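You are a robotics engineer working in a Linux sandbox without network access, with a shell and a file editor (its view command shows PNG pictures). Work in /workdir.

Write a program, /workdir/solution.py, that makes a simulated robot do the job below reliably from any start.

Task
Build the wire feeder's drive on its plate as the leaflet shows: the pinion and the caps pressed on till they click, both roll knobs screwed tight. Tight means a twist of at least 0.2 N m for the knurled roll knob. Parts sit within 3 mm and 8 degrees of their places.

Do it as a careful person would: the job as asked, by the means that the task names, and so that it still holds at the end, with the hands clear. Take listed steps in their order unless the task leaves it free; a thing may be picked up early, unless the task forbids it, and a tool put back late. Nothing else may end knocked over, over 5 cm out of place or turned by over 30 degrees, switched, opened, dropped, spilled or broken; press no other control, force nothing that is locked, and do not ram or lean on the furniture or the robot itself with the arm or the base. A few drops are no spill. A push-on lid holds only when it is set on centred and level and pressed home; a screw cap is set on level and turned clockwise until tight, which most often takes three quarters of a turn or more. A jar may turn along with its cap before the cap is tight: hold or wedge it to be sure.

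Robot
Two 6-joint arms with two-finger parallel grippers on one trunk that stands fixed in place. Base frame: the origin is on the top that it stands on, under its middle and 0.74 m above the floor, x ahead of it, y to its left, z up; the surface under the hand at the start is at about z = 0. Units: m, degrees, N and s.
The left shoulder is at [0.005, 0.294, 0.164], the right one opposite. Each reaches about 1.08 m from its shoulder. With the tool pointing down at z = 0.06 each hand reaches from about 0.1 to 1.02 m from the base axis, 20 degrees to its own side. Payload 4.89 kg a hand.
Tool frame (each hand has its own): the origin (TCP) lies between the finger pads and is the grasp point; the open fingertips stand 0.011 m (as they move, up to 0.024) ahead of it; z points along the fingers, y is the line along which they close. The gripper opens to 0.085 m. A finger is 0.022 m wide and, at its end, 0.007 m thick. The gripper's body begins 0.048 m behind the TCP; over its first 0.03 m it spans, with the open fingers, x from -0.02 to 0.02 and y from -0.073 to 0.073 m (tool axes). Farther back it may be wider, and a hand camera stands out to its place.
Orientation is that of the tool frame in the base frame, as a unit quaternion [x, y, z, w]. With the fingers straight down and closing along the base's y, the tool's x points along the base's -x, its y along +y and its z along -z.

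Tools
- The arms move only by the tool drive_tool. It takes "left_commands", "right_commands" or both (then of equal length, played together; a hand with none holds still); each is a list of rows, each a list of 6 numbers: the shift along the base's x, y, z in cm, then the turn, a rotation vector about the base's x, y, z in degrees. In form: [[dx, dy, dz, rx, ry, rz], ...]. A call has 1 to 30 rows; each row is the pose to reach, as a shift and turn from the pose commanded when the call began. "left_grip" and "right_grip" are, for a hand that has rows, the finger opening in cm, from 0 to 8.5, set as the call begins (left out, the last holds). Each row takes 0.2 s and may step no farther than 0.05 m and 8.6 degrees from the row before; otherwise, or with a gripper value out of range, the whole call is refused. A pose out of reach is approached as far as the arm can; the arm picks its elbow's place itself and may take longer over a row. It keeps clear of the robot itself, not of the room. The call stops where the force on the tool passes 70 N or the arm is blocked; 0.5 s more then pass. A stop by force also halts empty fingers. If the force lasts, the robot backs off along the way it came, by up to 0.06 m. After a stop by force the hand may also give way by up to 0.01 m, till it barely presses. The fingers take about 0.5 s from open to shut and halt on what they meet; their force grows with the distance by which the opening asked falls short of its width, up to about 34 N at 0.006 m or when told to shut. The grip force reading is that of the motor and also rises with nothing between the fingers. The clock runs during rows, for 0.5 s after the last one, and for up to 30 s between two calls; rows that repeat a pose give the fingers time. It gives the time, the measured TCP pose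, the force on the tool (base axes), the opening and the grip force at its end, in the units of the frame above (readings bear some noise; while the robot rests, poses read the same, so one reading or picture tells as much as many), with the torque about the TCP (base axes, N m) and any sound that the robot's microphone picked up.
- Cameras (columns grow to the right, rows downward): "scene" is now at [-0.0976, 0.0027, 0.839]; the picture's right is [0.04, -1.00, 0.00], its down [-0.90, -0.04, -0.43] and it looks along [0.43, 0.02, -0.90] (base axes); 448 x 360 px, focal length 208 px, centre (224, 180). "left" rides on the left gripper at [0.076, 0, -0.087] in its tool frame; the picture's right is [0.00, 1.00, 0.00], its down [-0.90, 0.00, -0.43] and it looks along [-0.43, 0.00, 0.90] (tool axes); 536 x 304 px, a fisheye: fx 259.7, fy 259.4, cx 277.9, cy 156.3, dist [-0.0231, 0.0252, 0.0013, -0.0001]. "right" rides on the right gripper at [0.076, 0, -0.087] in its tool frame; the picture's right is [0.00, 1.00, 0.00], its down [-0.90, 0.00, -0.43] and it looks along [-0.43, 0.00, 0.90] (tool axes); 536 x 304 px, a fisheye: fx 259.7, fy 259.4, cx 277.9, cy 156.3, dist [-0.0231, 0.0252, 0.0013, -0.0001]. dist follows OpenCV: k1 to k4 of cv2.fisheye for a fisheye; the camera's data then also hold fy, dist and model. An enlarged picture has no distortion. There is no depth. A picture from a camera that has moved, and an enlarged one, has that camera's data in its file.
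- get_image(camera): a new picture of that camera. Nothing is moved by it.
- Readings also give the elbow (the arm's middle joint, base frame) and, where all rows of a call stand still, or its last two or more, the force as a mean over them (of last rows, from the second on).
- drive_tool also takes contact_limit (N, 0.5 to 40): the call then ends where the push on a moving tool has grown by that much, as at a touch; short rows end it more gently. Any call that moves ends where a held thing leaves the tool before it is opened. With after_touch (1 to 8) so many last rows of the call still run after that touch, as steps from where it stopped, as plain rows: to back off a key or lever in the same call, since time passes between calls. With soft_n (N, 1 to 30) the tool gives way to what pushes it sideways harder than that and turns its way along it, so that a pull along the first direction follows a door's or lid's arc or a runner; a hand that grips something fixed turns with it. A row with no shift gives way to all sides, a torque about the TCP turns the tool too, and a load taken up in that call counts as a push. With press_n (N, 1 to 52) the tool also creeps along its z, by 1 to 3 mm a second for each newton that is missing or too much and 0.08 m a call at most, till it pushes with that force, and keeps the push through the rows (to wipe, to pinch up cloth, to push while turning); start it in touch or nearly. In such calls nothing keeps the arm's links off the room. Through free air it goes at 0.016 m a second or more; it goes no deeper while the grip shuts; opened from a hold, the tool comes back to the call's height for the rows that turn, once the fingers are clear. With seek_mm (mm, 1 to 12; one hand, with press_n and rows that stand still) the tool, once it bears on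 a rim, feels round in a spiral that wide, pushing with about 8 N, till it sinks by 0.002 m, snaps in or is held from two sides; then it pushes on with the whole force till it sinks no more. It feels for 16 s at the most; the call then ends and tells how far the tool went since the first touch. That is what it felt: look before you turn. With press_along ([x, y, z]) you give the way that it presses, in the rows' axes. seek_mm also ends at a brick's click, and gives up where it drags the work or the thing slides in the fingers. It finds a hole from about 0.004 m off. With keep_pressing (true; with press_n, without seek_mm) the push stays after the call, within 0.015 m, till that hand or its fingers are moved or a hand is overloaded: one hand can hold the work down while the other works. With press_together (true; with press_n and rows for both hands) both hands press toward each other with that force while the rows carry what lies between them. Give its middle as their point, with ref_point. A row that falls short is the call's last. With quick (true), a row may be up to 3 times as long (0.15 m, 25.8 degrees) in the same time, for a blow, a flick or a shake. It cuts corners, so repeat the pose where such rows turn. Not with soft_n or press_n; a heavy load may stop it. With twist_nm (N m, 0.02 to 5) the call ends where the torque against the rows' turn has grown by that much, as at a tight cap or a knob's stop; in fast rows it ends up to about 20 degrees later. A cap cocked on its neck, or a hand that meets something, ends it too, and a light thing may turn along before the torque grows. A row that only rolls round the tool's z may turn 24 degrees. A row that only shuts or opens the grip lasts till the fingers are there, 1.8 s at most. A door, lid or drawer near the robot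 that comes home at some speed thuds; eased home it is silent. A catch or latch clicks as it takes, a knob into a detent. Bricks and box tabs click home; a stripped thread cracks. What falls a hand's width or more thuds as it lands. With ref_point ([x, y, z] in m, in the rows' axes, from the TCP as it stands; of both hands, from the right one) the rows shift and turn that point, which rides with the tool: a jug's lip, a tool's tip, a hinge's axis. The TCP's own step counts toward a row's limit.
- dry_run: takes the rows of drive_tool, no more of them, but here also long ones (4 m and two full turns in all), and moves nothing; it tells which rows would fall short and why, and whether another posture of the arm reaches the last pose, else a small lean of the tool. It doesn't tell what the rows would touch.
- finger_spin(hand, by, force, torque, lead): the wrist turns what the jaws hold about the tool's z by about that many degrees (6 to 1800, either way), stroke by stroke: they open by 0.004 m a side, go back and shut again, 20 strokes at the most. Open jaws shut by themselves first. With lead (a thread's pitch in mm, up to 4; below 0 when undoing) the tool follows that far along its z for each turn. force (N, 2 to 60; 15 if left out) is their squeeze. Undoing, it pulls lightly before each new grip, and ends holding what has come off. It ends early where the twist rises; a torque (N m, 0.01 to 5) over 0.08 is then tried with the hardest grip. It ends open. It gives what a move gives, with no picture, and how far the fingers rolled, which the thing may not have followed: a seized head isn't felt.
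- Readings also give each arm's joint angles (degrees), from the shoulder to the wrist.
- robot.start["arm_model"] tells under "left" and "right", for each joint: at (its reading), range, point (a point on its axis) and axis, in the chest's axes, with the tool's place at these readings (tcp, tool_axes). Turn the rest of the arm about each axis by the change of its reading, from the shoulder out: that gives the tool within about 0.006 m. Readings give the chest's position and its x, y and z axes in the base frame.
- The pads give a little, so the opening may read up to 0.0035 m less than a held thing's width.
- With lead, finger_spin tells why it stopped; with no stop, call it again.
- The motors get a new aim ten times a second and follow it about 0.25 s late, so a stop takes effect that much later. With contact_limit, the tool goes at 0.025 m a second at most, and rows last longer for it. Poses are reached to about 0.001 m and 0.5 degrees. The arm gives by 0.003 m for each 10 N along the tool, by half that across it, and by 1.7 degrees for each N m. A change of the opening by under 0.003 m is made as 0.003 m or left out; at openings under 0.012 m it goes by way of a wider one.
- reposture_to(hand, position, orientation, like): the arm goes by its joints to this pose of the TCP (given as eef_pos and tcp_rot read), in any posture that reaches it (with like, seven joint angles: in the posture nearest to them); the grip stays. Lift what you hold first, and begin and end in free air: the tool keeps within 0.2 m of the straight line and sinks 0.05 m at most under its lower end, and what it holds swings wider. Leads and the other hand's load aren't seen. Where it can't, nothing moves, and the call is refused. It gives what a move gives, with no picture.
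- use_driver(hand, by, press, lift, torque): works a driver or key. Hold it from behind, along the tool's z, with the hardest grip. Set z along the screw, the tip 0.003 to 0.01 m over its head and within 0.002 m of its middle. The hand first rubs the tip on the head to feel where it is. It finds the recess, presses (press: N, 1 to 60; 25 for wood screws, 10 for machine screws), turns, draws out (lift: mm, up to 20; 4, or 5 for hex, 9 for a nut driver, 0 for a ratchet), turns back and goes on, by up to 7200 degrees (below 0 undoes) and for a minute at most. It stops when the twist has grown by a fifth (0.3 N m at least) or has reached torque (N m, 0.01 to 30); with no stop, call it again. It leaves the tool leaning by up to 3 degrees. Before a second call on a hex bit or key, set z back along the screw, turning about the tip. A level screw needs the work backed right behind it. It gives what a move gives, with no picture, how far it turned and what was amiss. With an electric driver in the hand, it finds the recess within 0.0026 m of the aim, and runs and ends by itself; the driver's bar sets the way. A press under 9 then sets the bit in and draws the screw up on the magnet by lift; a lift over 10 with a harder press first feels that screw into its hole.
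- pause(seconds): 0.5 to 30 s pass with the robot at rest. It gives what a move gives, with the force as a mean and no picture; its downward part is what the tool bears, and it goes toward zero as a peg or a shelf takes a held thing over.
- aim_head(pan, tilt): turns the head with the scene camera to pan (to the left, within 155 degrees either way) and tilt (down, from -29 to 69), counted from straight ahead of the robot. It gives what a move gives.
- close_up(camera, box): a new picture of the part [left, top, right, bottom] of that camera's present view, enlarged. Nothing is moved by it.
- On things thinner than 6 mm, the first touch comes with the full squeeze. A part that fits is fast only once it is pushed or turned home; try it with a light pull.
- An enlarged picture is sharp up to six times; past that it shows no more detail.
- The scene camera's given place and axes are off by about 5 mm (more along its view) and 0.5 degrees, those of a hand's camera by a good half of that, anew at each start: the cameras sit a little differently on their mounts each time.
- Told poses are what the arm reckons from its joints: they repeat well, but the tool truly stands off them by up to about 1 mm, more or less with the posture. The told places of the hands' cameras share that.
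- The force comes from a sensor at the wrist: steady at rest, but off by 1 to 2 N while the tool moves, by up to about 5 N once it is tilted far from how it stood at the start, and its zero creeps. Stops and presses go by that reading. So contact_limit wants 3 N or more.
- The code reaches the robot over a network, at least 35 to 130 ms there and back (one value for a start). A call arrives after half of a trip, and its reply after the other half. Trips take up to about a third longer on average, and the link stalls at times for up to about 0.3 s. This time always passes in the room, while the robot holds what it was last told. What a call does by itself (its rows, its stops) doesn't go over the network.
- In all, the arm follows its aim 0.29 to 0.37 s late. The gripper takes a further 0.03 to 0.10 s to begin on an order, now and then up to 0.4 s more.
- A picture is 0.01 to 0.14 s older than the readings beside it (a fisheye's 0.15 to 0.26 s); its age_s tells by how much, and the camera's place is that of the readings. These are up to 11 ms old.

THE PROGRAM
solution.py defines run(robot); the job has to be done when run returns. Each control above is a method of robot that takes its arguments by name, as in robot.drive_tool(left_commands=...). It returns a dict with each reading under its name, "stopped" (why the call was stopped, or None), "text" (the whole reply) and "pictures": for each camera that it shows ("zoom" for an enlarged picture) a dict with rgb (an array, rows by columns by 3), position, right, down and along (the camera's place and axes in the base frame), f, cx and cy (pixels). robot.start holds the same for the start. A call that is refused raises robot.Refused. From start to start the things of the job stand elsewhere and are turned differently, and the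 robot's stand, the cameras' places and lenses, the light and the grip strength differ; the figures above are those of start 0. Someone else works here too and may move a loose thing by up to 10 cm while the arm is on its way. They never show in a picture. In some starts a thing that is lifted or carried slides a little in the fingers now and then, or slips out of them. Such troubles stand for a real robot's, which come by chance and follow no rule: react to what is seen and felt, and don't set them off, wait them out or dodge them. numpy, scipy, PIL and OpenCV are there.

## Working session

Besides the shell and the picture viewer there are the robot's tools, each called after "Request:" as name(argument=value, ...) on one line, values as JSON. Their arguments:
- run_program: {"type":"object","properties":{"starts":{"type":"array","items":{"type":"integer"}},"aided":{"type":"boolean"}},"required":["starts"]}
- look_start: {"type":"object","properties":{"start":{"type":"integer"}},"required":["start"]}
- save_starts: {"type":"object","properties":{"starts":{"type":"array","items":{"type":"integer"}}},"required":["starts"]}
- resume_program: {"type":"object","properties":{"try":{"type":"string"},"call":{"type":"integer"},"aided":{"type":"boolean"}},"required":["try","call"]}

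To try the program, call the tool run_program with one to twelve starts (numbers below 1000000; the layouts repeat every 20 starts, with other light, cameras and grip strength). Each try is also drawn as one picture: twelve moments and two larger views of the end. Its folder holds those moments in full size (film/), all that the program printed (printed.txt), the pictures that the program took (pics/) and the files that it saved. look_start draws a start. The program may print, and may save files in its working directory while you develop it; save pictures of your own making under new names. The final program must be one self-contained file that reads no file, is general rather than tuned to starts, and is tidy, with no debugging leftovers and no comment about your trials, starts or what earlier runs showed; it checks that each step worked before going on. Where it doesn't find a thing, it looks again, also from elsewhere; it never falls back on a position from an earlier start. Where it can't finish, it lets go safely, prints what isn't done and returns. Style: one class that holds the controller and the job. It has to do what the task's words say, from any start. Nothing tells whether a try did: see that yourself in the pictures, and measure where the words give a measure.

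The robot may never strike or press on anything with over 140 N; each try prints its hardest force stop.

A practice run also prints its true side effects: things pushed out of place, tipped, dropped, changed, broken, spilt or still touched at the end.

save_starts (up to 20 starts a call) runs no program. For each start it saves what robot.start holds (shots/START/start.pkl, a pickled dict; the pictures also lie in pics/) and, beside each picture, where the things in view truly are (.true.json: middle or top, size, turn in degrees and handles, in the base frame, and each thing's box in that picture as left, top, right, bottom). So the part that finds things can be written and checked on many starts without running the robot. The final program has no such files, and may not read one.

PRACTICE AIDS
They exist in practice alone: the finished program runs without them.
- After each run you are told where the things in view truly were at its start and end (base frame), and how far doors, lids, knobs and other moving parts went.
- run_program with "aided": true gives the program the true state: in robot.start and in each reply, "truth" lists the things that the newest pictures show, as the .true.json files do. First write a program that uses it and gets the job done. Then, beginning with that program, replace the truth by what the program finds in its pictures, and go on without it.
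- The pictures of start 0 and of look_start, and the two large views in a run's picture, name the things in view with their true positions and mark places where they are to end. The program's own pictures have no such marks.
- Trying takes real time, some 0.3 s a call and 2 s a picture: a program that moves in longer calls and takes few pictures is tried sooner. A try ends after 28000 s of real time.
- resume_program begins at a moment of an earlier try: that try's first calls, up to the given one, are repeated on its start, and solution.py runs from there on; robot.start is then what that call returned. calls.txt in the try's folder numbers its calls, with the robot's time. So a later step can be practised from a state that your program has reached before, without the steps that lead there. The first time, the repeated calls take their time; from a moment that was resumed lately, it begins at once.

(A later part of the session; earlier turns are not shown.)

View /workdir/tmp/a.png

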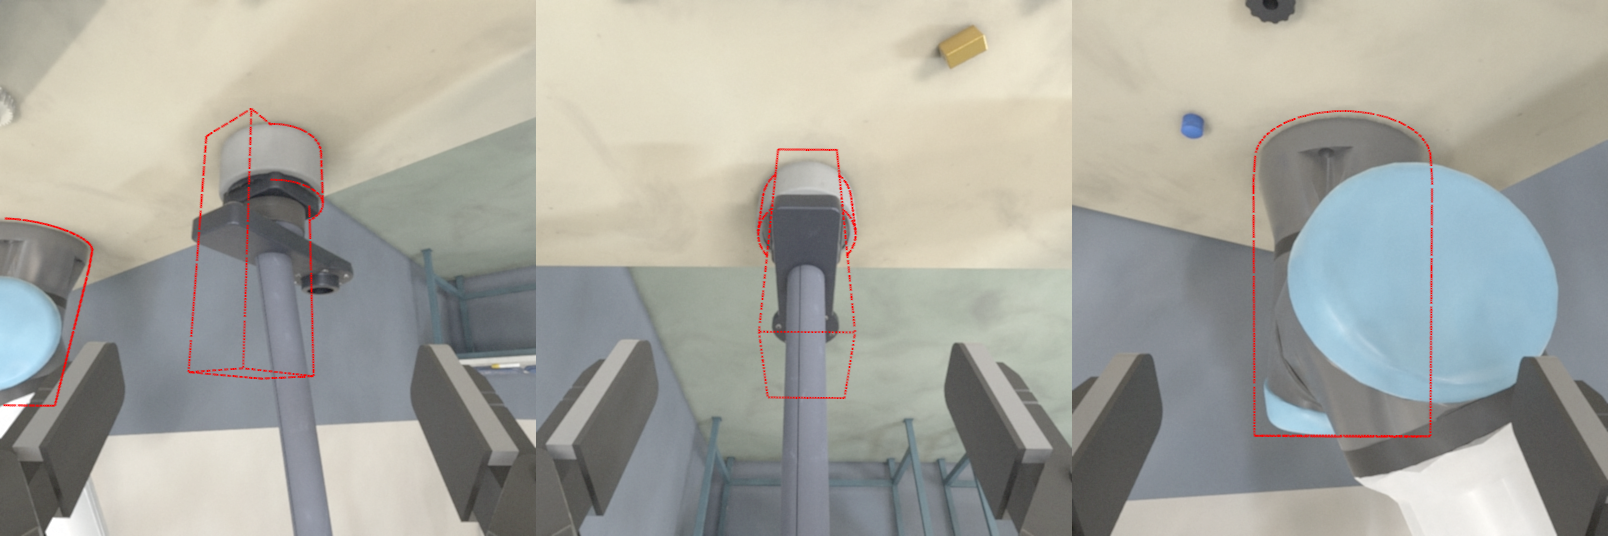

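```bash
cd /workdir && wc -l geo.py src/*.py && cat src/models.py
```

```text
  348 geo.py
  806 src/control.py
  195 src/models.py
  118 src/trace.py
  236 src/vision.py
 1703 total


def pocket(x, y, half_x, half_y):
    wall = [(0, 0), (3.05, 0), (3.05, 5), (1.45, 5), (0, 2.5)]
    pieces = []
    for side in (1, -1):
        pieces += loft(*[[(x + side * (half_x + out), y + end * (half_y + 3.05), z) for out, z in wall]
                         for end in (1, -1)])
        pieces += loft(*[[(x + end * half_x, y + side * (half_y + out), z) for out, z in wall] for end in (1, -1)])
    return pieces


def pin(x, y, foot, top, radius, lead, tip):
    return post(x, y, (foot, radius), (top - lead, radius), (top, tip))


def plate_shape():
    rounding = ((-10, 1.5), (-9.55, 0.45), (-8.5, 0), (-1.5, 0), (-0.45, 0.45), (0, 1.5))
    pieces = loft(*[rectangle(-101.1, 101.1, -80.9, 80.9, z, inset) for z, inset in rounding])
    pieces += pin(0, MOTOR_Y, 0, 19.9, 4.95, 2.3, 3.5) + pocket(0, WIRE_Y, 14.25, 6.3)
    for side in (1, -1):
        pieces += pin(side * SHAFT[0], SHAFT[1], 0, 24.2, 4.95, 2.5, 4)
        pieces += pin(side * SHAFT[0], SHAFT[1], 24.2, 32.35, 4, 1.75, 2.95)
        pieces += pin(side * PIVOT[0], PIVOT[1], 0, 32.85, 4.95, 2.3, 3.5)
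        pieces += pin(side * STOP[0], STOP[1], 0, 11.95, 2.97, 1.6, 1.95)
        pieces += pocket(side * GUIDE_X, WIRE_Y, 11.28, 8.28)
        pieces += pocket(side * TENSIONER[0], TENSIONER[1], 9.3, 12.25)
    return shape(pieces, 2.0)


def disc(radius, foot, top, hole):
    return post(0, 0, (foot, radius), (top, radius)) + bores(hole, (0, 0, top), (0, 0, foot))


def cap(radius, hole):
    return post(0, 0, (0, radius), (11.8, radius), (13.2, 0.6 * radius), (14, 0.15 * radius)) + bores(hole, (0, 0, 0))


def nosed_guide():
    return (block(-10.75, 10.75, -7.8, 7.8, 0, 25.8) + rod(0, 17, (10.75, 4.9), (15, 4.9), (26, 2.2))
            + bores(1.5, (-10.75, 0, 17), axis=0))


def tensioner():
    return (block(-8.8, 8.8, -11.8, 11.8, 0, 23.8) + rod(1, 11.9, (-25, 3.3), (-23, 5), (-11.8, 5))
            + rod(1, 11.9, (11.8, 3.4), (16.8, 3.4)) + rod(1, 11.9, (16.8, 9.7), (17.8, 10.2), (29.3, 10.2), (30.8, 9.1)))


def lever(side):
    """A pressure arm, with its origin under the roll's axle."""
    pieces = post(0, 0, (0, 11.4), (10, 11.4)) + pin(0, 0, 10, 32.85, 4, 2.3, 2.8)
    for centre, top, hole in ((PIVOT, 23.25, 5.27), (STOP, 19.2, 3.87)):
        end = np.subtract(centre, AXLE) * (side, 1)
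        across = unit(end)[::-1] * (7.35, -7.35)
        pieces += post(*end, (0, 9.9), (top, 9.9)) + bores(hole, (*end, top), (*end, 0))
        pieces += loft(*[[(*corner, z) for corner in (across, end + across, end - across, -across)] for z in (0, 8.95)])
    return pieces


def lever_grips(side):
    pivot, stop = (np.subtract(centre, AXLE) * (side, 1) for centre in (PIVOT, STOP))
    return [grip(8, 14, (0, 0, 22)), grip(20, 11.5, (*pivot, 15)), grip(20, 10.5, (*stop, 13))]


def grip(width, tips, centre, closing=None):
    """Where to hold a part (mm): its width there, the fingertips' height, and for flat sides the closing line."""
    return Record(width=width * MM, tips=np.r_[centre[:2], tips] * MM, centre=np.array(centre) * MM, closing=closing)


def attitudes(step, symmetry, steepest):
    """Ways in which a fallen part may lie, about step degrees apart, whatever its yaw."""
    return [turn("y", tilt) @ turn("z", roll) for tilt in np.linspace(0, steepest, round(90 / step) * steepest // 90 + 1)
            for roll in np.arange(0, symmetry or 1, 90 / max(0.25, round(90 * np.sin(np.radians(tilt)) / step)))]


def kind(name, pieces, palette, spot, grips, symmetry=None, fastening=None, detail=None, teeth=1, two_faced=False):
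    """A kind of part.

    palette gives the least share of its colours in a picture, and spot (mm) the middle and radius of the first one.
    symmetry is the turn after which it is the same, None for a round one; detail is its shape with the teeth.
    """
    body = shape(pieces, 1.2)
    corners = np.vstack([solid.corners for solid in body.solids])
    middle = (corners.min(0) + corners.max(0)) / 2
    radius = np.linalg.norm(corners - middle, axis=1).max()
    core = np.vstack([0.6 * solid.corners + 0.4 * solid.middle for solid in body.solids])
    step = min(18, 0.7 / radius)
    return Record(name=name, body=body, looks=[body] + ([shape(detail, 1.2)] if detail else []), teeth=teeth,
                  palette=palette, spot=np.array(spot[:3]) * MM, spot_radius=spot[3] * MM, grips=grips,
                  symmetry=symmetry, fastening=fastening, corners=corners, core=core, middle=middle, radius=radius,
                  step=step, two_faced=two_faced, attitudes=attitudes(step, symmetry, 90 if two_faced else 180))


def seat(part, x, y, z, entry, yaw=0):
    """A part's place on the plate; entry is how high above it the part first meets its pin or pocket (mm)."""
    where = "" if x == 0 or part.name.split()[0] in ("left", "right", "inlet", "outlet") else "left " if x < 0 else "right "
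    return Record(kind=part, name=where + part.name, frame=flat(x * MM, y * MM, z * MM, yaw), entry=entry * MM)


def tip_reach(opening):
    """How far the fingertips stand ahead of the TCP at this opening."""
    return np.sqrt(0.0575 ** 2 - (opening / 2 - 0.0057) ** 2) - 0.033


@lru_cache(None)
def hand_shape(opening_mm):
    """The hand in the tool frame; its hull is a cloud of points that takes in the camera too."""
    half, tip = opening_mm / 2, tip_reach(opening_mm * MM) / MM
    fingers, rest = [], []
    for side in (1, -1):
        for x, inner, outer, low, high in ((11.2, 0, 7.5, 0, 38), (11.2, 7, 13.5, 5.5, 42)):
            fingers += block(-x, x, side * (half + inner), side * (half + outer), tip - high, tip - low)
        fingers += loft(rectangle(-15, 15, side * (half + 1), side * (half + 15), tip - 38),
                        rectangle(-16, 16, side * (half + 1), side * (half + 32), tip - 45))
        rest += loft(rectangle(-16, 16, side * (half + 1), side * (half + 32), tip - 45),
                     rectangle(-20, 20, side * 5, side * 71, tip - 85))
        rest += block(-20, 20, 0, side * 71, -100, tip - 85)
    rest += loft(*[ring((0, 0, z), 43, count=12) for z in (-200, -100)]) + block(-55, -28, -17, 17, -125, -84)
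    hand = shape(fingers + rest, 50)
    hand.hull = np.vstack([shape(fingers, 2.5).points, shape(rest + block(62, 99, -22, 22, -122, -84), 8).points])
    return hand


def upper_arm_shape(side, elbow):
    """An arm from its shoulder to its elbow (mm ahead and up), in a frame that turns with the first joint."""
    pieces = loft(ring((0, -side * 138, 164), 64), ring((elbow[0], -side * 138, elbow[1]), 64))
    for ahead, up in ((0, 164), elbow):
        pieces += loft(ring((ahead, side * 60, up), 68, 1), ring((ahead, -side * 212, up), 68, 1))
    return shape(pieces, 50)


# The plate's frame (mm): origin in the middle of its top, x along the wire, y toward the leaflet.
PLATE_HEIGHT, ASSEMBLY_HEIGHT, PLATE_HALF = 66 * MM, 108 * MM, np.array([101.1, 80.9]) * MM
MOTOR_Y, WIRE_Y, GUIDE_X = -50.0, -8.37, 79.33
SHAFT, AXLE, PIVOT = (37.67, -28.2), (37.7, 11.4), (17.85, 43.15)
STOP, TENSIONER = (81.3, 25.35), (81.35, 61.1)
PLATE = plate_shape()
PLATE_STAND = shape(block(-97, 97, -77, 77, -66, -10) + block(-115, 115, 46, 66, -66, -59)
                    + block(-115, 115, -66, -46, -66, -59), 20)

# The bench reaches equally far to both sides of the plate, and a wall stands past its left end.
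BENCH = np.array([(-0.01, -0.62), (0.72, 0.62)])
TABLE = shape(block(-500, 1000, -900, 900, -50, -1.5), 500)
WALL = shape(block(-500, 1000, 680, 900, 0, 1000), 500)
ARM_FOOT = shape(post(0, 0, (0, 80), (25, 80), (235, 66)), 50)
MAST = shape(post(25, 0, (0, 62), (40, 62)) + block(-20, 62, -28, 28, 0, 210), 20)
LEAFLET = shape(loft(*[[(x, 0.5045 * along + 0.86 * back, 0.8634 * along - 0.5 * back)
                        for x, along in ((-211, 1), (211, 1), (211, 302), (-211, 302))] for back in (0, 3)]), 4)
LEAFLET_STAND = shape(loft(rectangle(-211, 211, 0, 300, 0), rectangle(-211, 211, 152, 300, 261)), 100)

# Logarithms of red and blue over green, less those of the table top.
HUES = {"table": (0, 0), "pale": (-0.04, 0.11), "black": (-0.04, 0.11), "brass": (0.2, -0.6), "yellow": (0.11, -1.1),
        "copper": (0.45, -0.32), "red": (0.8, 0.05), "green": (-0.5, -0.18), "blue": (-0.5, 0.75)}
LABEL = {colour: index for index, colour in enumerate(HUES)}

GUIDE_GRIPS = [grip(16, 12, (0, 0, 15), 90), grip(37, 10, (7.6, 0, 15), 0)]
HUB = post(0, 0, (10, 10.85), (21.65, 10.85)) + bores(5.3, (0, 0, 21.65), (0, 0, 0))
NECK = post(0, 0, (0, 8.6), (4.5, 8.6)) + bores(4.27, (0, 0, 17.8), (0, 0, 0))
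PINION = kind("motor pinion", post(0, 0, (0, 23.2), (10, 23.2)) + HUB, {"brass": 0.08, "pale": 0}, (0, 0, 18, 10),
              [grip(22, 11.5, (0, 0, 17)), grip(47, 2.5, (0, 0, 5))], fastening="press",
              detail=toothed(0, 10, 23.2, 1.8, 36) + HUB, teeth=36)
GEAR = kind("roll gear", disc(19.7, 0, 10, 5.27), {"black": 0.6}, (0, 0, 7, 19), [grip(39, 2.5, (0, 0, 5))],
            detail=toothed(0, 10, 19.7, 1.8, 30) + bores(5.27, (0, 0, 10), (0, 0, 0)), teeth=30, two_faced=True)
INLET = kind("inlet guide", nosed_guide(), {"pale": 0.6}, (2, 0, 14, 11), GUIDE_GRIPS, 360)
CENTRE = kind("centre guide", block(-13.6, 13.6, -5.8, 5.8, 0, 26.7) + bores(1.5, (-13.6, 0, 17), (13.6, 0, 17), axis=0),
              {"brass": 0.4}, (0, 0, 13, 10), [grip(12, 13, (0, 0, 15), 90), grip(28, 13, (0, 0, 15), 0)], 180)
QUARTER_TURNS = [pose(CENTRE.middle, turn("y", angle)) @ pose(-CENTRE.middle) for angle in (0, 90, 180, 270)]
OUTLET = kind("outlet guide", nosed_guide(), {"copper": 0.5}, (2, 0, 14, 11), GUIDE_GRIPS, 360)
LEFT_ARM = kind("left pressure arm", lever(-1), {"green": 0.5}, (-7, 14, 8, 24), lever_grips(-1), 360)
RIGHT_ARM = kind("right pressure arm", lever(1), {"green": 0.5}, (7, 14, 8, 24), lever_grips(1), 360)
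SPRING = kind("spring tensioner", tensioner(), {"red": 0.12, "black": 0.2}, (0, 24, 12, 8),
              [grip(18, 9, (0, 0, 12), 0), grip(56, 6, (0, 3, 12), 90), grip(21, 6, (0, 24, 12), 0)], 360, two_faced=True)
FEED_ROLL = kind("feed roll", disc(19.25, 0.4, 13.55, 5.27), {"pale": 0.6}, (0, 0, 10, 19),
                 [grip(38.5, 4, (0, 0, 7))], two_faced=True)
PRESSURE_ROLL = kind("pressure roll", disc(19, 0.3, 13.55, 4.27), {"brass": 0.25}, (0, 0, 8, 19),
                     [grip(38, 5.5, (0, 0, 7))], two_faced=True)
KNOB = kind("roll knob", post(0, 0, (4.5, 13.1), (17.8, 13.1)) + NECK, {"black": 0.6}, (0, 0, 12, 13),
            [grip(27, 6.5, (0, 0, 11))], fastening="screw", detail=toothed(4.5, 17.8, 13.05, 1.2, 12) + NECK, teeth=12)
AXLE_CAP = kind("axle cap", cap(9.87, 4.3), {"yellow": 0.2, "brass": 0}, (0, 0, 8, 10), [grip(20, 2.5, (0, 0, 6))],
                fastening="press")
PIVOT_CAP = kind("pivot cap", cap(8.4, 5.2), {"blue": 0.5}, (0, 0, 8, 8), [grip(17, 2.5, (0, 0, 6))], fastening="press")
KINDS = [PINION, GEAR, INLET, CENTRE, OUTLET, LEFT_ARM, RIGHT_ARM, SPRING, FEED_ROLL, PRESSURE_ROLL, KNOB, AXLE_CAP,
         PIVOT_CAP]

# The leaflet's steps 2 to 11.
SEATS = [seat(PINION, 0, MOTOR_Y, 0, 20),
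         *[seat(GEAR, side * SHAFT[0], SHAFT[1], 0, 32.4) for side in (-1, 1)],
         seat(OUTLET, GUIDE_X, WIRE_Y, 0, 5, 180), seat(CENTRE, 0, WIRE_Y, 0, 5), seat(INLET, -GUIDE_X, WIRE_Y, 0, 5),
         seat(LEFT_ARM, -AXLE[0], AXLE[1], 0, 33), seat(RIGHT_ARM, *AXLE, 0, 33),
         *[seat(SPRING, side * TENSIONER[0], TENSIONER[1], 0, 12) for side in (-1, 1)],
         *[seat(FEED_ROLL, side * SHAFT[0], SHAFT[1], 10, 22.4) for side in (-1, 1)],
         *[seat(PRESSURE_ROLL, side * AXLE[0], AXLE[1], 10, 23) for side in (-1, 1)],
         *[seat(KNOB, side * SHAFT[0], SHAFT[1], 24, 8.4) for side in (-1, 1)],
         *[seat(AXLE_CAP, side * AXLE[0], AXLE[1], 24, 9) for side in (-1, 1)],
         *[seat(PIVOT_CAP, side * PIVOT[0], PIVOT[1], 24, 9) for side in (-1, 1)]]
```

```bash
cd /workdir && cat geo.py && cat src/vision.py
```

```text
from contextlib import suppress
from functools import lru_cache
from itertools import product
from types import SimpleNamespace as Record

import cv2
import numpy as np
from scipy.ndimage import maximum_filter1d
from scipy.spatial.distance import cdist
from scipy.spatial.transform import Rotation

MM = 0.001


def pose(position=(0, 0, 0), rotation=None):
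    matrix = np.eye(4)
    matrix[:3, 3] = position
    if rotation is not None:
        matrix[:3, :3] = rotation
    return matrix


def turn(axis, degrees):
    return cv2.Rodrigues(np.eye(3)["xyz".index(axis)] * np.radians(degrees))[0]


def flat(x, y, z, yaw=0.0):
    return pose((x, y, z), turn("z", yaw))


def yaw_of(frame):
    return np.degrees(np.arctan2(frame[1, 0], frame[0, 0]))


def moved(frame, points):
    return np.asarray(points, float) @ frame[:3, :3].T + frame[:3, 3]


def inverse(frame):
    return pose(-frame[:3, :3].T @ frame[:3, 3], frame[:3, :3].T)


def spun(frame, yaws, about=(0, 0, 0)):
    """The frame, turned by each yaw round the vertical through one of its points."""
    pivot = moved(frame, about)
    return [flat(*pivot, yaw) @ pose(-pivot) @ frame for yaw in yaws]


def nudged(frame, step):
    """The frame after a shift (m) and a turn (rad), both in its own axes."""
    return frame @ pose(step[:3], cv2.Rodrigues(step[3:])[0])


def unit(vectors):
    return vectors / (np.linalg.norm(vectors, axis=-1, keepdims=True) + 1e-12)


def loft(*rings):
    """A convex solid through parallel rings of corners (mm), with its faces and edges."""
    rings = np.array(rings, float) * MM
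    corners, ahead = rings.reshape(-1, 3), np.roll(rings, -1, 1)
    middle = corners.mean(0)
    sides = unit(np.cross((ahead - rings)[1:], np.diff(rings, axis=0)))
    sides *= np.sign(np.sum(sides * (rings[:-1] - middle), 2, keepdims=True))
    cap = np.broadcast_to(unit(rings[-1].mean(0) - rings[0].mean(0)), rings[:1].shape)
    bands = np.concatenate([-cap, sides, cap])
    edges = np.concatenate([np.stack([rings[:-1], rings[1:], sides, np.roll(sides, 1, 1)], 2),
                            np.stack([rings, ahead, bands[:-1], bands[1:]], 2)]).reshape(-1, 4, 3)
    normals = np.vstack([sides.reshape(-1, 3), -cap[0, 0], cap[0, 0]])
    return [Record(edges=edges, normals=normals, offsets=(corners @ normals.T).max(0), corners=corners,
                   middle=middle, radius=np.linalg.norm(corners - middle, axis=1).max())]


def ring(centre, radius, axis=2, count=36):
    angles = np.arange(count) * 2 * np.pi / count
    circle = np.stack([np.cos(angles), np.sin(angles), 0 * angles], 1) * radius
    return np.roll(circle, axis + 1, 1) + centre


def post(x, y, *profile):
    """An upright solid of revolution through (height, radius) pairs."""
    return loft(*[ring((x, y, z), radius, count=36 if profile[0][1] > 7 else 20) for z, radius in profile])


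def rod(axis, height, *profile):
    """A lying solid of revolution along x or y through (place, radius) pairs."""
    return loft(*[ring(np.eye(3)[axis] * place + (0, 0, height), radius, axis, 20) for place, radius in profile])


def rectangle(x0, x1, y0, y1, z, inset=0.0):
    return [(x0 + inset, y0 + inset, z), (x1 - inset, y0 + inset, z), (x1 - inset, y1 - inset, z),
            (x0 + inset, y1 - inset, z)]


def block(x0, x1, y0, y1, z0, z1):
    return loft(rectangle(x0, x1, y0, y1, z0), rectangle(x0, x1, y0, y1, z1))


def bores(radius, *centres, axis=2):
    """The rims of holes: edges without a solid."""
    rims = [ring(centre, radius, axis, 24) * MM for centre in centres]
    out = np.broadcast_to(np.eye(3)[axis], rims[0].shape)
    return [Record(edges=np.stack([rim, np.roll(rim, -1, 0), out, -out], 1), normals=None) for rim in rims]


def toothed(foot, top, radius, depth, teeth):
    """A wheel as the wavy outlines of its faces round a core that hides what lies behind it."""
    angles = np.arange(teeth * 6) * np.pi / (3 * teeth)
    reach = (radius + depth / 2 * np.cos(teeth * angles)) * MM
    pieces = post(0, 0, (foot, radius - depth / 2), (top, radius - depth / 2))
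    pieces[0].edges = pieces[0].edges[:0]
    for z, sign in ((top, 1.0), (foot, -1.0)):
        rim = np.stack([reach * np.cos(angles), reach * np.sin(angles), 0 * angles + z * MM], 1)
        faces = np.broadcast_to((0, 0, sign), rim.shape), unit(rim * (1, 1, 0))
        pieces.append(Record(edges=np.stack([rim, np.roll(rim, -1, 0), *faces], 1), normals=None))
    return pieces


def shape(pieces, spacing):
    """Solids plus points sampled along all their edges."""
    edges = np.concatenate([piece.edges for piece in pieces])
    span = edges[:, 1] - edges[:, 0]
    lengths = np.linalg.norm(span, axis=1) / (spacing * MM)
    counts = np.maximum(1, np.round(lengths)).astype(int)
    index = np.repeat(np.arange(len(edges)), counts)
    share = np.concatenate([(np.arange(n) + 0.5) / n for n in counts])
    faces = edges[index, 2:]
    return Record(solids=[piece for piece in pieces if piece.normals is not None],
                  points=edges[index, 0] + span[index] * share[:, None], tangents=unit(span[index]), faces=faces,
                  lengths=(lengths / counts)[index], crease=np.sum(faces[:, 0] * faces[:, 1], 1) < 0.8)


def hidden(points, eye, bodies, margin=-0.25 * MM):
    """Which points are hidden from the eye by the (shape, pose) bodies."""
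    result = np.zeros(len(points), bool)
    for body, frame in bodies:
        back = inverse(frame)
        start, end = moved(back, points), moved(back, eye)
        ray = end - start
        length2 = np.sum(ray * ray, 1)
        for solid in body.solids:
            share = np.clip(np.sum((solid.middle - start) * ray, 1) / length2, 0, 1)
            gap = np.linalg.norm(start + ray * share[:, None] - solid.middle, axis=1)
            near = np.flatnonzero((gap < solid.radius + margin) & ~result)
            if len(near):
                room = solid.offsets + margin - start[near] @ solid.normals.T
                rate = ray[near] @ solid.normals.T
                crossing = room / np.where(np.abs(rate) < 1e-12, 1e-12, rate)
                enters = np.where(rate <= -1e-12, crossing, 0).max(1)
                leaves = np.where(rate > -1e-12, crossing, 1).min(1)
                result[near] = enters < leaves
    return result


def view_of(picture):
    frame = pose(picture["position"], np.array([picture["right"], picture["down"], picture["along"]]).T)
    frame[:3, :3] = Rotation.from_matrix(frame[:3, :3]).as_matrix()
    lens = np.array(picture["dist"]) if picture.get("model") == "fisheye" else None
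    return Record(frame=frame, focal=np.array([picture["f"], picture.get("fy", picture["f"])]),
                  centre=np.array([picture["cx"], picture["cy"]]) - 0.5, lens=lens,
                  rgb=np.asarray(picture["rgb"]), robot=[], cache={})


def pixels(view, points, frame=None):
    local = moved(inverse(view.frame if frame is None else frame), points)
    plane = local[..., :2] / np.maximum(local[..., 2:], 1e-3)
    if view.lens is not None:
        radius = np.linalg.norm(plane, axis=-1, keepdims=True) + 1e-12
        angle = np.arctan(radius)
        plane = plane / radius * angle * np.polyval(np.r_[view.lens[::-1], 1], angle ** 2)
    return plane * view.focal + view.centre


def landing(view, places, height):
    """Where the rays through these pixels of an enlarged picture reach that height."""
    plane = (places - view.centre) / view.focal
    rays = np.concatenate([plane, np.ones_like(plane[..., :1])], -1) @ view.frame[:3, :3].T
    return view.frame[:3, 3] + rays * (height - view.frame[2, 3]) / np.minimum(rays[..., 2:], -1e-3)


def coarser(view, point, size):
    """The view, shrunk till a pixel covers that size (m) at the point."""
    factor = min(1.0, pixel_size(view, point) / size)
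    rgb = cv2.resize(view.rgb, None, fx=factor, fy=factor, interpolation=cv2.INTER_AREA)
    return Record(frame=view.frame, focal=view.focal * factor, centre=(view.centre + 0.5) * factor - 0.5, lens=None,
                  rgb=rgb, robot=view.robot, cache={}, source=view)


def silhouette(view, bodies, near=0.02):
    mask = np.zeros(view.rgb.shape[:2], np.uint8)
    for body, frame in bodies:
        for solid in body.solids:
            corners = moved(inverse(view.frame) @ frame, solid.corners)
            ahead, behind = corners[corners[:, 2] > near], corners[corners[:, 2] <= near, None]
            cuts = behind + (ahead - behind) * (near - behind[..., 2:]) / (ahead - behind)[..., 2:]
            if len(ahead):
                places = pixels(view, np.vstack([ahead, cuts.reshape(-1, 3)]), pose())
                cv2.fillConvexPoly(mask, cv2.convexHull(np.round(places * 4).astype(np.int32)), 1, shift=2)
    return mask > 0


def inside(view, places, border=3):
    height, width = view.rgb.shape[:2]
    return np.all((places > border) & (places < (width - 1 - border, height - 1 - border)), -1)


def sample(image, places):
    places = np.ascontiguousarray(places, np.float32)
    return cv2.remap(image, places, None, cv2.INTER_LINEAR, borderMode=cv2.BORDER_REPLICATE)


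def toned(view, blur):
    """The picture, blurred, on a scale on which dark and bright edges count alike."""
    if blur not in view.cache:
        view.cache[blur] = cv2.GaussianBlur(np.log(view.rgb.astype(np.float32) + 25), (0, 0), blur)
    return view.cache[blur]


def contour(view, body, frame, others=()):
    """Indices of the body's edge points that the view should show, evenly spread in the picture."""
    eye = view.frame[:3, 3]
    sight = unit(moved(inverse(frame), eye) - body.points)
    facing = np.einsum("nkj,nj->nk", body.faces, sight) > 0
    index = np.flatnonzero((facing[:, 0] != facing[:, 1]) | (body.crease & facing[:, 0]))
    lengths = body.lengths[index] * np.sqrt(1.001 - np.sum(body.tangents[index] * sight[index], 1) ** 2)
    index = index[np.diff(np.floor(np.cumsum(lengths)), prepend=0) > 0]
    index = index[inside(view, pixels(view, moved(frame, body.points[index])))]
    index = index[~hidden(moved(frame, body.points[index]), eye, [(body, frame)])]
    return index[~hidden(moved(frame, body.points[index]), eye, [*others, *view.robot], 0.8 * MM)]


def edge_axes(view, body, frame, index):
    """Pixels of edge points, with the edge's direction and normal in the picture."""
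    places = pixels(view, moved(frame, body.points[index]))
    along = unit(pixels(view, moved(frame, body.points[index] + body.tangents[index] * 0.1 * MM)) - places)
    return places, along, along[:, ::-1] * (1, -1)


def pixel_size(view, point):
    return np.linalg.norm(point - view.frame[:3, 3]) / view.focal[0]


def find_edges(view, body, frame, reach, others=()):
    """For each visible edge point, the best picture edge within reach (m) across it."""
    index = contour(view, body, frame, others)
    if len(index) < 4:
        return None
    places, along, across = edge_axes(view, body, frame, index)
    size = pixel_size(view, moved(frame, body.points[index].mean(0)))
    half = int(max(3, np.ceil(reach / size)))
    steps, taps = np.arange(-half - 1, half + 2), np.linspace(-1, 1, 5) * max(1.0, 0.7 * MM / size)
    grid = places[:, None] + across[:, None] * steps[:, None]
    profile = np.mean([sample(toned(view, 1.0), grid + along[:, None] * tap) for tap in taps], 0)
    slope = np.linalg.norm(profile[:, 2:] - profile[:, :-2], axis=2)
    peak = (slope[:, 1:-1] >= slope[:, 2:]) & (slope[:, 1:-1] > slope[:, :-2])
    merit = np.sqrt(slope[:, 1:-1]) * peak * np.exp(-0.5 * (steps[2:-2] / (0.7 * half)) ** 2)
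    best, rows = merit.argmax(1) + 1, np.arange(len(index))
    before, top, after = (slope[rows, best + k] for k in (-1, 0, 1))
    offset = steps[best + 1] + np.clip(0.5 * (before - after) / (before - 2 * top + after - 1e-9), -1, 1)
    weight = top ** 2 / (top ** 2 + 0.06 ** 2) * (merit.max(1) > 0)
    return Record(view=view, index=index, points=body.points[index], across=across, weight=weight, size=size,
                  found=places + across * offset[:, None])


def misfit(match, frame, camera=None):
    """How far (m) the model's edges lie from the matched picture edges."""
    places = pixels(match.view, moved(frame, match.points), camera)
    return np.sum((places - match.found) * match.across, 1) * match.size


def solve(residuals, weights, start, spread, noise):
    """Robust least squares that keeps each unknown within about its spread of zero."""
    values, spread = np.array(start, float), np.asarray(spread, float)
    base = residuals(values)
    slopes = np.stack([(residuals(values + 1e-6 * row) - base) / 1e-6 for row in np.eye(len(values))], 1) * spread
    change = np.zeros(len(values))
    for widen in (4, 3, 2, 1.5, 1, 1, 1, 1):
        error = base + slopes @ change
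        gain = weights / (1 + (error / (noise * widen)) ** 2) ** 2 / (4 * noise) ** 2
        normal = slopes.T @ (slopes * gain[:, None]) + np.eye(len(values))
        change -= np.linalg.solve(normal, slopes.T @ (gain * error) + values / spread + change)
    return values + change * spread


def edge_field(view, blur):
    """Per pixel, the edge direction as a doubled angle, of length near 1 where there is a clear edge."""
    if ("field", blur) not in view.cache:
        image = toned(view, blur)
        gx, gy = (cv2.Sobel(image, cv2.CV_32F, *order) * blur / 8 for order in ((1, 0), (0, 1)))
        xx, yy, xy = (gx * gx).sum(2), (gy * gy).sum(2), (gx * gy).sum(2)
        view.cache["field", blur] = np.dstack([xx - yy, 2 * xy]) / (xx + yy + 0.03 ** 2)[..., None]
    return view.cache["field", blur]


def agreement(view, blur, places, across):
    field = sample(edge_field(view, blur), places)
    return field[..., 0] * (across[:, 0] ** 2 - across[:, 1] ** 2) + field[..., 1] * 2 * across[:, 0] * across[:, 1]


def search(view, body, trials, reach, step, others=(), axes=np.eye(3)[:2]):
    """The pose, among the trial poses shifted along the axes within reach, whose edges agree best with the picture."""
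    blur = float(np.clip(round(0.6 * step / pixel_size(view, trials[0][:3, 3])), 1, 8))
    line = np.arange(-round(reach / step), round(reach / step) + 1) * step
    shifts = np.stack(np.meshgrid(*[line] * len(axes)), -1).reshape(-1, len(axes))
    shifts = shifts[np.linalg.norm(shifts, axis=1) <= reach + step / 2]
    best, best_score = trials[0], 0.0
    for trial in trials:
        index = contour(view, body, trial, others)
        if len(index) < 16:
            continue
        index = index[np.linspace(0, len(index) - 1, min(len(index), 300)).astype(int)]
        places, _, across = edge_axes(view, body, trial, index)
        points = moved(trial, body.points[index])
        slopes = np.array([pixels(view, points + axis * MM) - places for axis in axes]) / MM
        scores = agreement(view, blur, places + np.tensordot(shifts, slopes, 1), across).mean(1)
        if scores.max() > best_score:
            best, best_score = pose(shifts[scores.argmax()] @ axes) @ trial, scores.max()
    return best, best_score


def fit(views, body, frame, spread, reaches, others=(), basis=None):
    """Refines a pose on the pictures' edges; spread (mm, degrees, in the basis) tells how far off it may be."""
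    basis = pose(frame[:3, 3]) if basis is None else basis
    relative = inverse(basis) @ frame
    spread, values = np.r_[np.array(spread[:3]) * MM, np.radians(spread[3:])] + 1e-7, np.zeros(6)

    def residuals(step):
        return np.concatenate([misfit(match, nudged(basis, step) @ relative) for match in matches])

    for reach in reaches:
        matches = [find_edges(view, body, nudged(basis, values) @ relative, reach * MM, others) for view in views]
        if not all(matches):
            return frame, 0.0
        weights, size = np.concatenate([match.weight for match in matches]), matches[0].size
        values = solve(residuals, weights, values, spread, max(0.2 * reach * MM, 0.15 * MM, 0.5 * size))
    close = np.abs(residuals(values)) < max(0.45 * MM, 0.8 * size)
    return nudged(basis, values) @ relative, float(np.mean(close * weights))


def distance(points, bodies, least=0.02):
    """A lower bound, up to least, on the distance from the points to the bodies; below zero where they cut in."""
    for body, frame in bodies:
        local = moved(inverse(frame), points)
        for solid in body.solids:
            near = local[np.linalg.norm(local - solid.middle, axis=1) < solid.radius + least]
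            if len(near):
                least = min(least, (near @ solid.normals.T - solid.offsets).max(1).min())
    return least


def colour_labels(view):
    """For each pixel, the colour of HUES that it is nearest to, taking the bulk of the bench's pixels as table."""
    light = cv2.GaussianBlur(np.log(view.rgb.astype(np.float32) + 8), (0, 0), 0.8)
    light -= np.median(light[view.bench], 0)
    hue = light[..., (0, 2)] - light[..., 1:2]
    labels = np.linalg.norm(hue[..., None, :] - list(HUES.values()), axis=-1).argmin(-1)
    labels[(labels <= LABEL["pale"]) & (light.mean(2) < np.where(labels == LABEL["pale"], -0.45, -0.9))] = LABEL["black"]
    return labels


def grown(mask, by):
    return cv2.dilate(mask.astype(np.uint8), None, iterations=int(by)) > 0


def on_mask(view, mask, points):
    places = pixels(view, points)
    within = inside(view, places)
    columns, rows = np.round(places * within[:, None]).astype(int).T
    return within & mask[rows, columns]


def shown(view, free, part_kind, frame):
    """The share of a part that falls on the free pixels of a view."""
    return on_mask(view, free, moved(frame, part_kind.body.points)).mean()


def colour_support(view, free, part_kind, frame):
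    """From 0 to 1, how well the colours in and round the part's outline suit its kind."""
    mask = silhouette(view, [(part_kind.body, frame)])
    inner, outer = ~grown(~mask, 1) & free, grown(mask, 5) & ~grown(mask, 2) & free
    if min(inner.sum(), outer.sum()) < 10 or shown(view, free, part_kind, frame) < 0.75:
        return 0.0
    share = np.bincount(view.labels[inner], minlength=len(HUES)) / inner.sum()
    own = [LABEL[colour] for colour in part_kind.palette]
    foreign = sum(share[label] for label in range(LABEL["brass"], len(HUES)) if label not in own)
    spill = view.labels[outer] == own[0]
    if own[0] < LABEL["brass"]:
        spill = 0.6 * spill * (np.abs(toned(view, 1.0)[outer, 1] - np.median(toned(view, 1.0)[inner, 1])) < 0.15)
    enough = min(1, *((share[own] + 0.01) / (np.array(list(part_kind.palette.values())) + 0.01)))
    return enough ** 1.5 * (1 - spill.mean()) * np.clip(1.4 - 2 * foreign, 0, 1)


def peaks(mask, radius):
    """The pixels round which a patch of about that radius (pixels) has much of the mask."""
    density = cv2.GaussianBlur(mask.astype(np.float32), (0, 0), 0.6 * radius)
    rows, columns = np.nonzero((density == cv2.dilate(density, None, iterations=int(radius))) & (density > 0.14))
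    return np.stack([columns, rows], 1)[np.argsort(-density[rows, columns])]


def over_plate(plate, points, margin):
    return np.all(np.abs(moved(inverse(plate), points)[..., :2]) < PLATE_HALF + margin, -1)


def middle_of(part):
    return moved(part.frame, part.kind.middle)


def close_to(part, point, within):
    return np.linalg.norm(middle_of(part) - point) < within


def standing(part):
    """Whether a part stands on the bench the right way up."""
    return part.frame[2, 2] > np.cos(np.radians(9)) and abs(part.frame[2, 3]) < 0.004


def clash(part, other):
    gap = np.linalg.norm(middle_of(part) - middle_of(other))
    if gap > part.kind.radius + other.kind.radius:
        return False
    return (gap < (0.024 if part.kind is other.kind else 0.012)
            or distance(moved(part.frame, part.kind.body.points), [(other.kind.body, other.frame)]) < -2.5 * MM)


def distinct(parts, eye=None):
    """The parts, without those that stand where an earlier one does or, seen from the eye, in line with it."""
    def in_line(part, other):
        return eye is not None and np.linalg.norm(np.cross(middle_of(other) - eye, unit(middle_of(part) - eye))) < 0.012

    kept = []
    for part in parts:
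        if not any(in_line(part, other) or clash(part, other) for other in kept):
            kept.append(part)
    return kept


def trials_round(part_kind, frame, body, play):
    """Turns of a part that a fine search has to try: within its play (degrees) either way, or across one tooth."""
    if part_kind.symmetry:
        return spun(frame, np.arange(-(play // 2), play // 2 + 1) * 2, part_kind.middle)
    return [frame @ flat(0, 0, 0, step * 72 / part_kind.teeth) for step in range(1 if body is part_kind.body else 5)]


def snapped(view, part_kind, frame, reach, play, others):
    """The pose near this one at which a part agrees best with the picture's edges, and how well it does."""
    return max((search(view, body, trials_round(part_kind, frame, body, play), reach, 0.0007, others)
                for body in part_kind.looks), key=lambda result: result[1])


def bench_pixels(view, bench):
    """The pixels of an enlarged picture that look toward the bench, past the robot."""
    ground = landing(view, np.moveaxis(np.indices(view.rgb.shape[:2])[::-1], 0, -1), 0) - bench
    on_bench = np.all((ground[..., :2] > BENCH[0]) & (ground[..., :2] < BENCH[1]), -1)
    return on_bench & ~grown(silhouette(view, view.robot), 1)


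def sharp_pixels(view):
    return np.linalg.norm(edge_field(view, 1.0), axis=2) > 0.6


def outline_pixels(view, bodies):
    mask = np.zeros(view.rgb.shape[:2], bool)
    for body, frame in bodies:
        columns, rows = np.round(pixels(view, moved(frame, body.points[contour(view, body, frame)]))).astype(int).T
        mask[rows, columns] = True
    return grown(mask, 2)


def spot_standing(view, screens):
    """Guesses at the parts that stand on the bench."""
    size = pixel_size(view, landing(view, view.centre, 0))
    busy = view.bench & grown(sharp_pixels(view), 0.007 / size)
    for part_kind in KINDS:
        halves = np.array_split(np.arange(0, part_kind.symmetry or 1, min(15, 0.36 / part_kind.radius)),
                                4 if part_kind.symmetry else 1)
        for place in peaks(busy & (view.labels == LABEL[next(iter(part_kind.palette))]), part_kind.spot_radius / size)[:8]:
            start = pose(landing(view, place, part_kind.spot[2]) - part_kind.spot)
            rough = [search(view, part_kind.body, spun(start, yaws, part_kind.spot), 0.004 + 0.6 * part_kind.spot_radius,
                            0.002, screens) for yaws in halves]
            for frame, score in rough:
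                if score > max(0.15, 0.75 * max(score for _, score in rough)):
                    frame, score = snapped(view, part_kind, frame, 0.002, 6, screens)
                    yield Record(kind=part_kind, frame=frame, score=score * colour_support(view, view.bench, part_kind, frame))


def fallen_score(view, part_kind, frame, screens=()):
    """From 0 to 1, how well a view shows a part with this pose by other edges than those of the assembly."""
    match, eye = find_edges(view, part_kind.body, frame, 2 * MM), view.frame[:3, 3]
    if match is None:
        return 0.0
    points = moved(frame, match.points)
    fresh = on_mask(view, ~view.outlines, points) & ~hidden(points, eye, screens, 0.0)
    sharp = match.weight * (np.abs(misfit(match, frame)) < 1.3 * match.size)
    # A disc seen edge on is no more than a strip, and strips are everywhere.
    disc_shaped = part_kind.two_faced and not part_kind.symmetry
    telling = min(1.0, 0.55 + abs(frame[:3, 2] @ unit(eye - frame[:3, 3]))) if disc_shaped else 1.0
    return telling * colour_support(view, view.in_sight, part_kind, frame) * (sharp @ fresh) / max(fresh.sum(), len(fresh) / 2)


def refined(views, part_kind, frame):
    """A rough pose, free to tilt, after fitting first the part's plain shape and then its teeth to the views."""
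    views = [view.source for view in views]
    for body, reaches in ((part_kind.body, (4, 3, 2)), (part_kind.looks[-1], (1.5, 1.2, 0.8))):
        if body is not part_kind.body:
            frame, _ = search(views[0], body, trials_round(part_kind, frame, body, 0), 0.0014, 0.0007)
        frame, _ = fit(views, body, frame, (3, 3, 3, 8, 8, 8), reaches, (), pose(moved(frame, part_kind.middle)))
    return frame


def spot_fallen(view, assembly, part_kind):
    """Guesses at parts of one kind that lie in any way, on the bench or on the assembly."""
    size, middle = pixel_size(view, landing(view, view.centre, 0)), part_kind.middle
    own = np.isin(view.labels, [LABEL[colour] for colour in part_kind.palette])
    unexplained = view.in_sight & own & grown(sharp_pixels(view) & ~view.outlines & grown(own, 1), 0.003 / size)
    places = peaks(unexplained, 0.8 * part_kind.radius / size)
    low, high = landing(view, places, 0.012), landing(view, places, PLATE_HEIGHT + 0.02)
    raised = hidden(low, view.frame[:3, 3], assembly)
    for centre in np.where(raised[:, None], high, low)[~raised | over_plate(assembly[0][1], high, 0.012)][:8]:
        rough = [search(view, part_kind.body,
                        spun(pose(centre, attitude) @ pose(-middle), np.arange(0, 360, part_kind.step), middle),
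                        0.004 + min(0.02, 0.75 * part_kind.radius), 0.0025) for attitude in part_kind.attitudes]
        for frame, _ in sorted(rough, key=lambda result: -result[1])[:10]:
            if colour_support(view, view.in_sight, part_kind, frame) > 0.1:
                frame = refined([view], part_kind, frame)
                yield Record(kind=part_kind, frame=frame, score=fallen_score(view, part_kind, frame))


def cuts_in(part_kind, frame, obstacles):
    return (distance(moved(frame, part_kind.body.points), obstacles) < -2.5 * MM
            or distance(moved(frame, part_kind.core), obstacles) < -0.5 * MM)


def triangulate(views, guess, obstacles):
    """Makes a guess from the first view fit the second one too; it has to rest on the obstacles, not cut into them."""
    part_kind, ray = guess.kind, unit(middle_of(guess) - views[0].frame[:3, 3])
    frame = refined(views, part_kind, search(views[1], part_kind.body, [guess.frame], 0.035, 0.0015, obstacles, ray[None])[0])
    sunk, *ways = (pose((0, 0, lift * MM)) @ frame for lift in (-9, 0, 2, 4))
    ways = [way for way in ways if not cuts_in(part_kind, way, obstacles)]
    if not (ways and cuts_in(part_kind, sunk, obstacles)):
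        return Record(kind=part_kind, frame=frame, score=0.0)
    return Record(kind=part_kind, frame=ways[0], score=np.mean([fallen_score(view, part_kind, frame, obstacles) for view in views]))


def bore_contrast(view, frame):
    """How much darker the centre guide's bore is than the place where it would be if the guide were upside down."""
    end = 13.6 * np.sign(moved(inverse(frame), view.frame[:3, 3])[0])
    places = pixels(view, moved(frame, np.array([ring((end, 0, height), 1, 0, 8) for height in (17, 9.7)]) * MM))
    right, wrong = sample(toned(view, 1.0), places).mean(2).min(1)
    return wrong - right


def locate(view, part_kind, frame, reach, spread, others=(), basis=None, axes=np.eye(3)[:2]):
    """The exact pose of a part that is within reach of this one along the axes, and how well it fits."""
    starts, body, play = [frame], part_kind.looks[-1], 1.5 * spread[5]
    if reach > 2 * MM:
        starts.append(search(coarser(view, frame[:3, 3], 0.7 * MM), part_kind.body,
                             trials_round(part_kind, frame, part_kind.body, play), reach, 1.5 * MM, others, axes)[0])
    starts = [search(view, body, trials_round(part_kind, start, body, play), 2 * MM, 0.5 * MM, others, axes)[0]
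              for start in starts]
    return max((fit([view], body, start, spread, (1.2, 0.8, 0.6), others, basis) for start in starts),
               key=lambda result: result[1])


def find_plate(view, reach):
    trials = spun(flat(0.33, 0, PLATE_HEIGHT, -90), np.arange(-36, 37, 3))
    frame, _ = search(view, PLATE, trials, reach, 2 * pixel_size(view, trials[0][:3, 3]))
    frame, _ = search(view, PLATE, spun(frame, np.arange(-3, 3.1)), 0.008, 0.001)
    return fit([view], PLATE, frame, (5, 5, 0, 0, 0, 2), (3, 2, 2))


def fit_plate(view, frame):
    """The plate in a near view from a camera that may sit well off its given place, most of all along its view."""
    for depth, yaw, reach, step in ((0.004, 2, 0.02, 0.002), (0.0012, 0.7, 0.003, 0.0008)):
        trials = [pose(view.frame[:3, 2] * depth * n) @ trial for n in range(-4, 5) for trial in spun(frame, (-yaw, 0, yaw))]
        frame, _ = search(view, PLATE, trials, reach, step)
    return fit([view], PLATE, frame, (5, 5, 5, 1, 1, 2), (2, 1.5, 1.2, 0.8))


def find_leaflet(view, plate):
    """The leaflet stands behind the plate and faces the same way, more or less."""
    trials = [trial for x in np.arange(-0.24, 0.25, 0.08)
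              for trial in spun(plate @ flat(x, 0.19, -PLATE_HEIGHT), np.arange(-24, 25, 2))]
    frame, _ = search(view, LEAFLET, trials, 0.08, 0.004, [(PLATE_STAND, plate)])
    return search(view, LEAFLET, spun(frame, np.arange(-2, 2.1, 0.5)), 0.012, 0.001, [(PLATE_STAND, plate)])[0]
```

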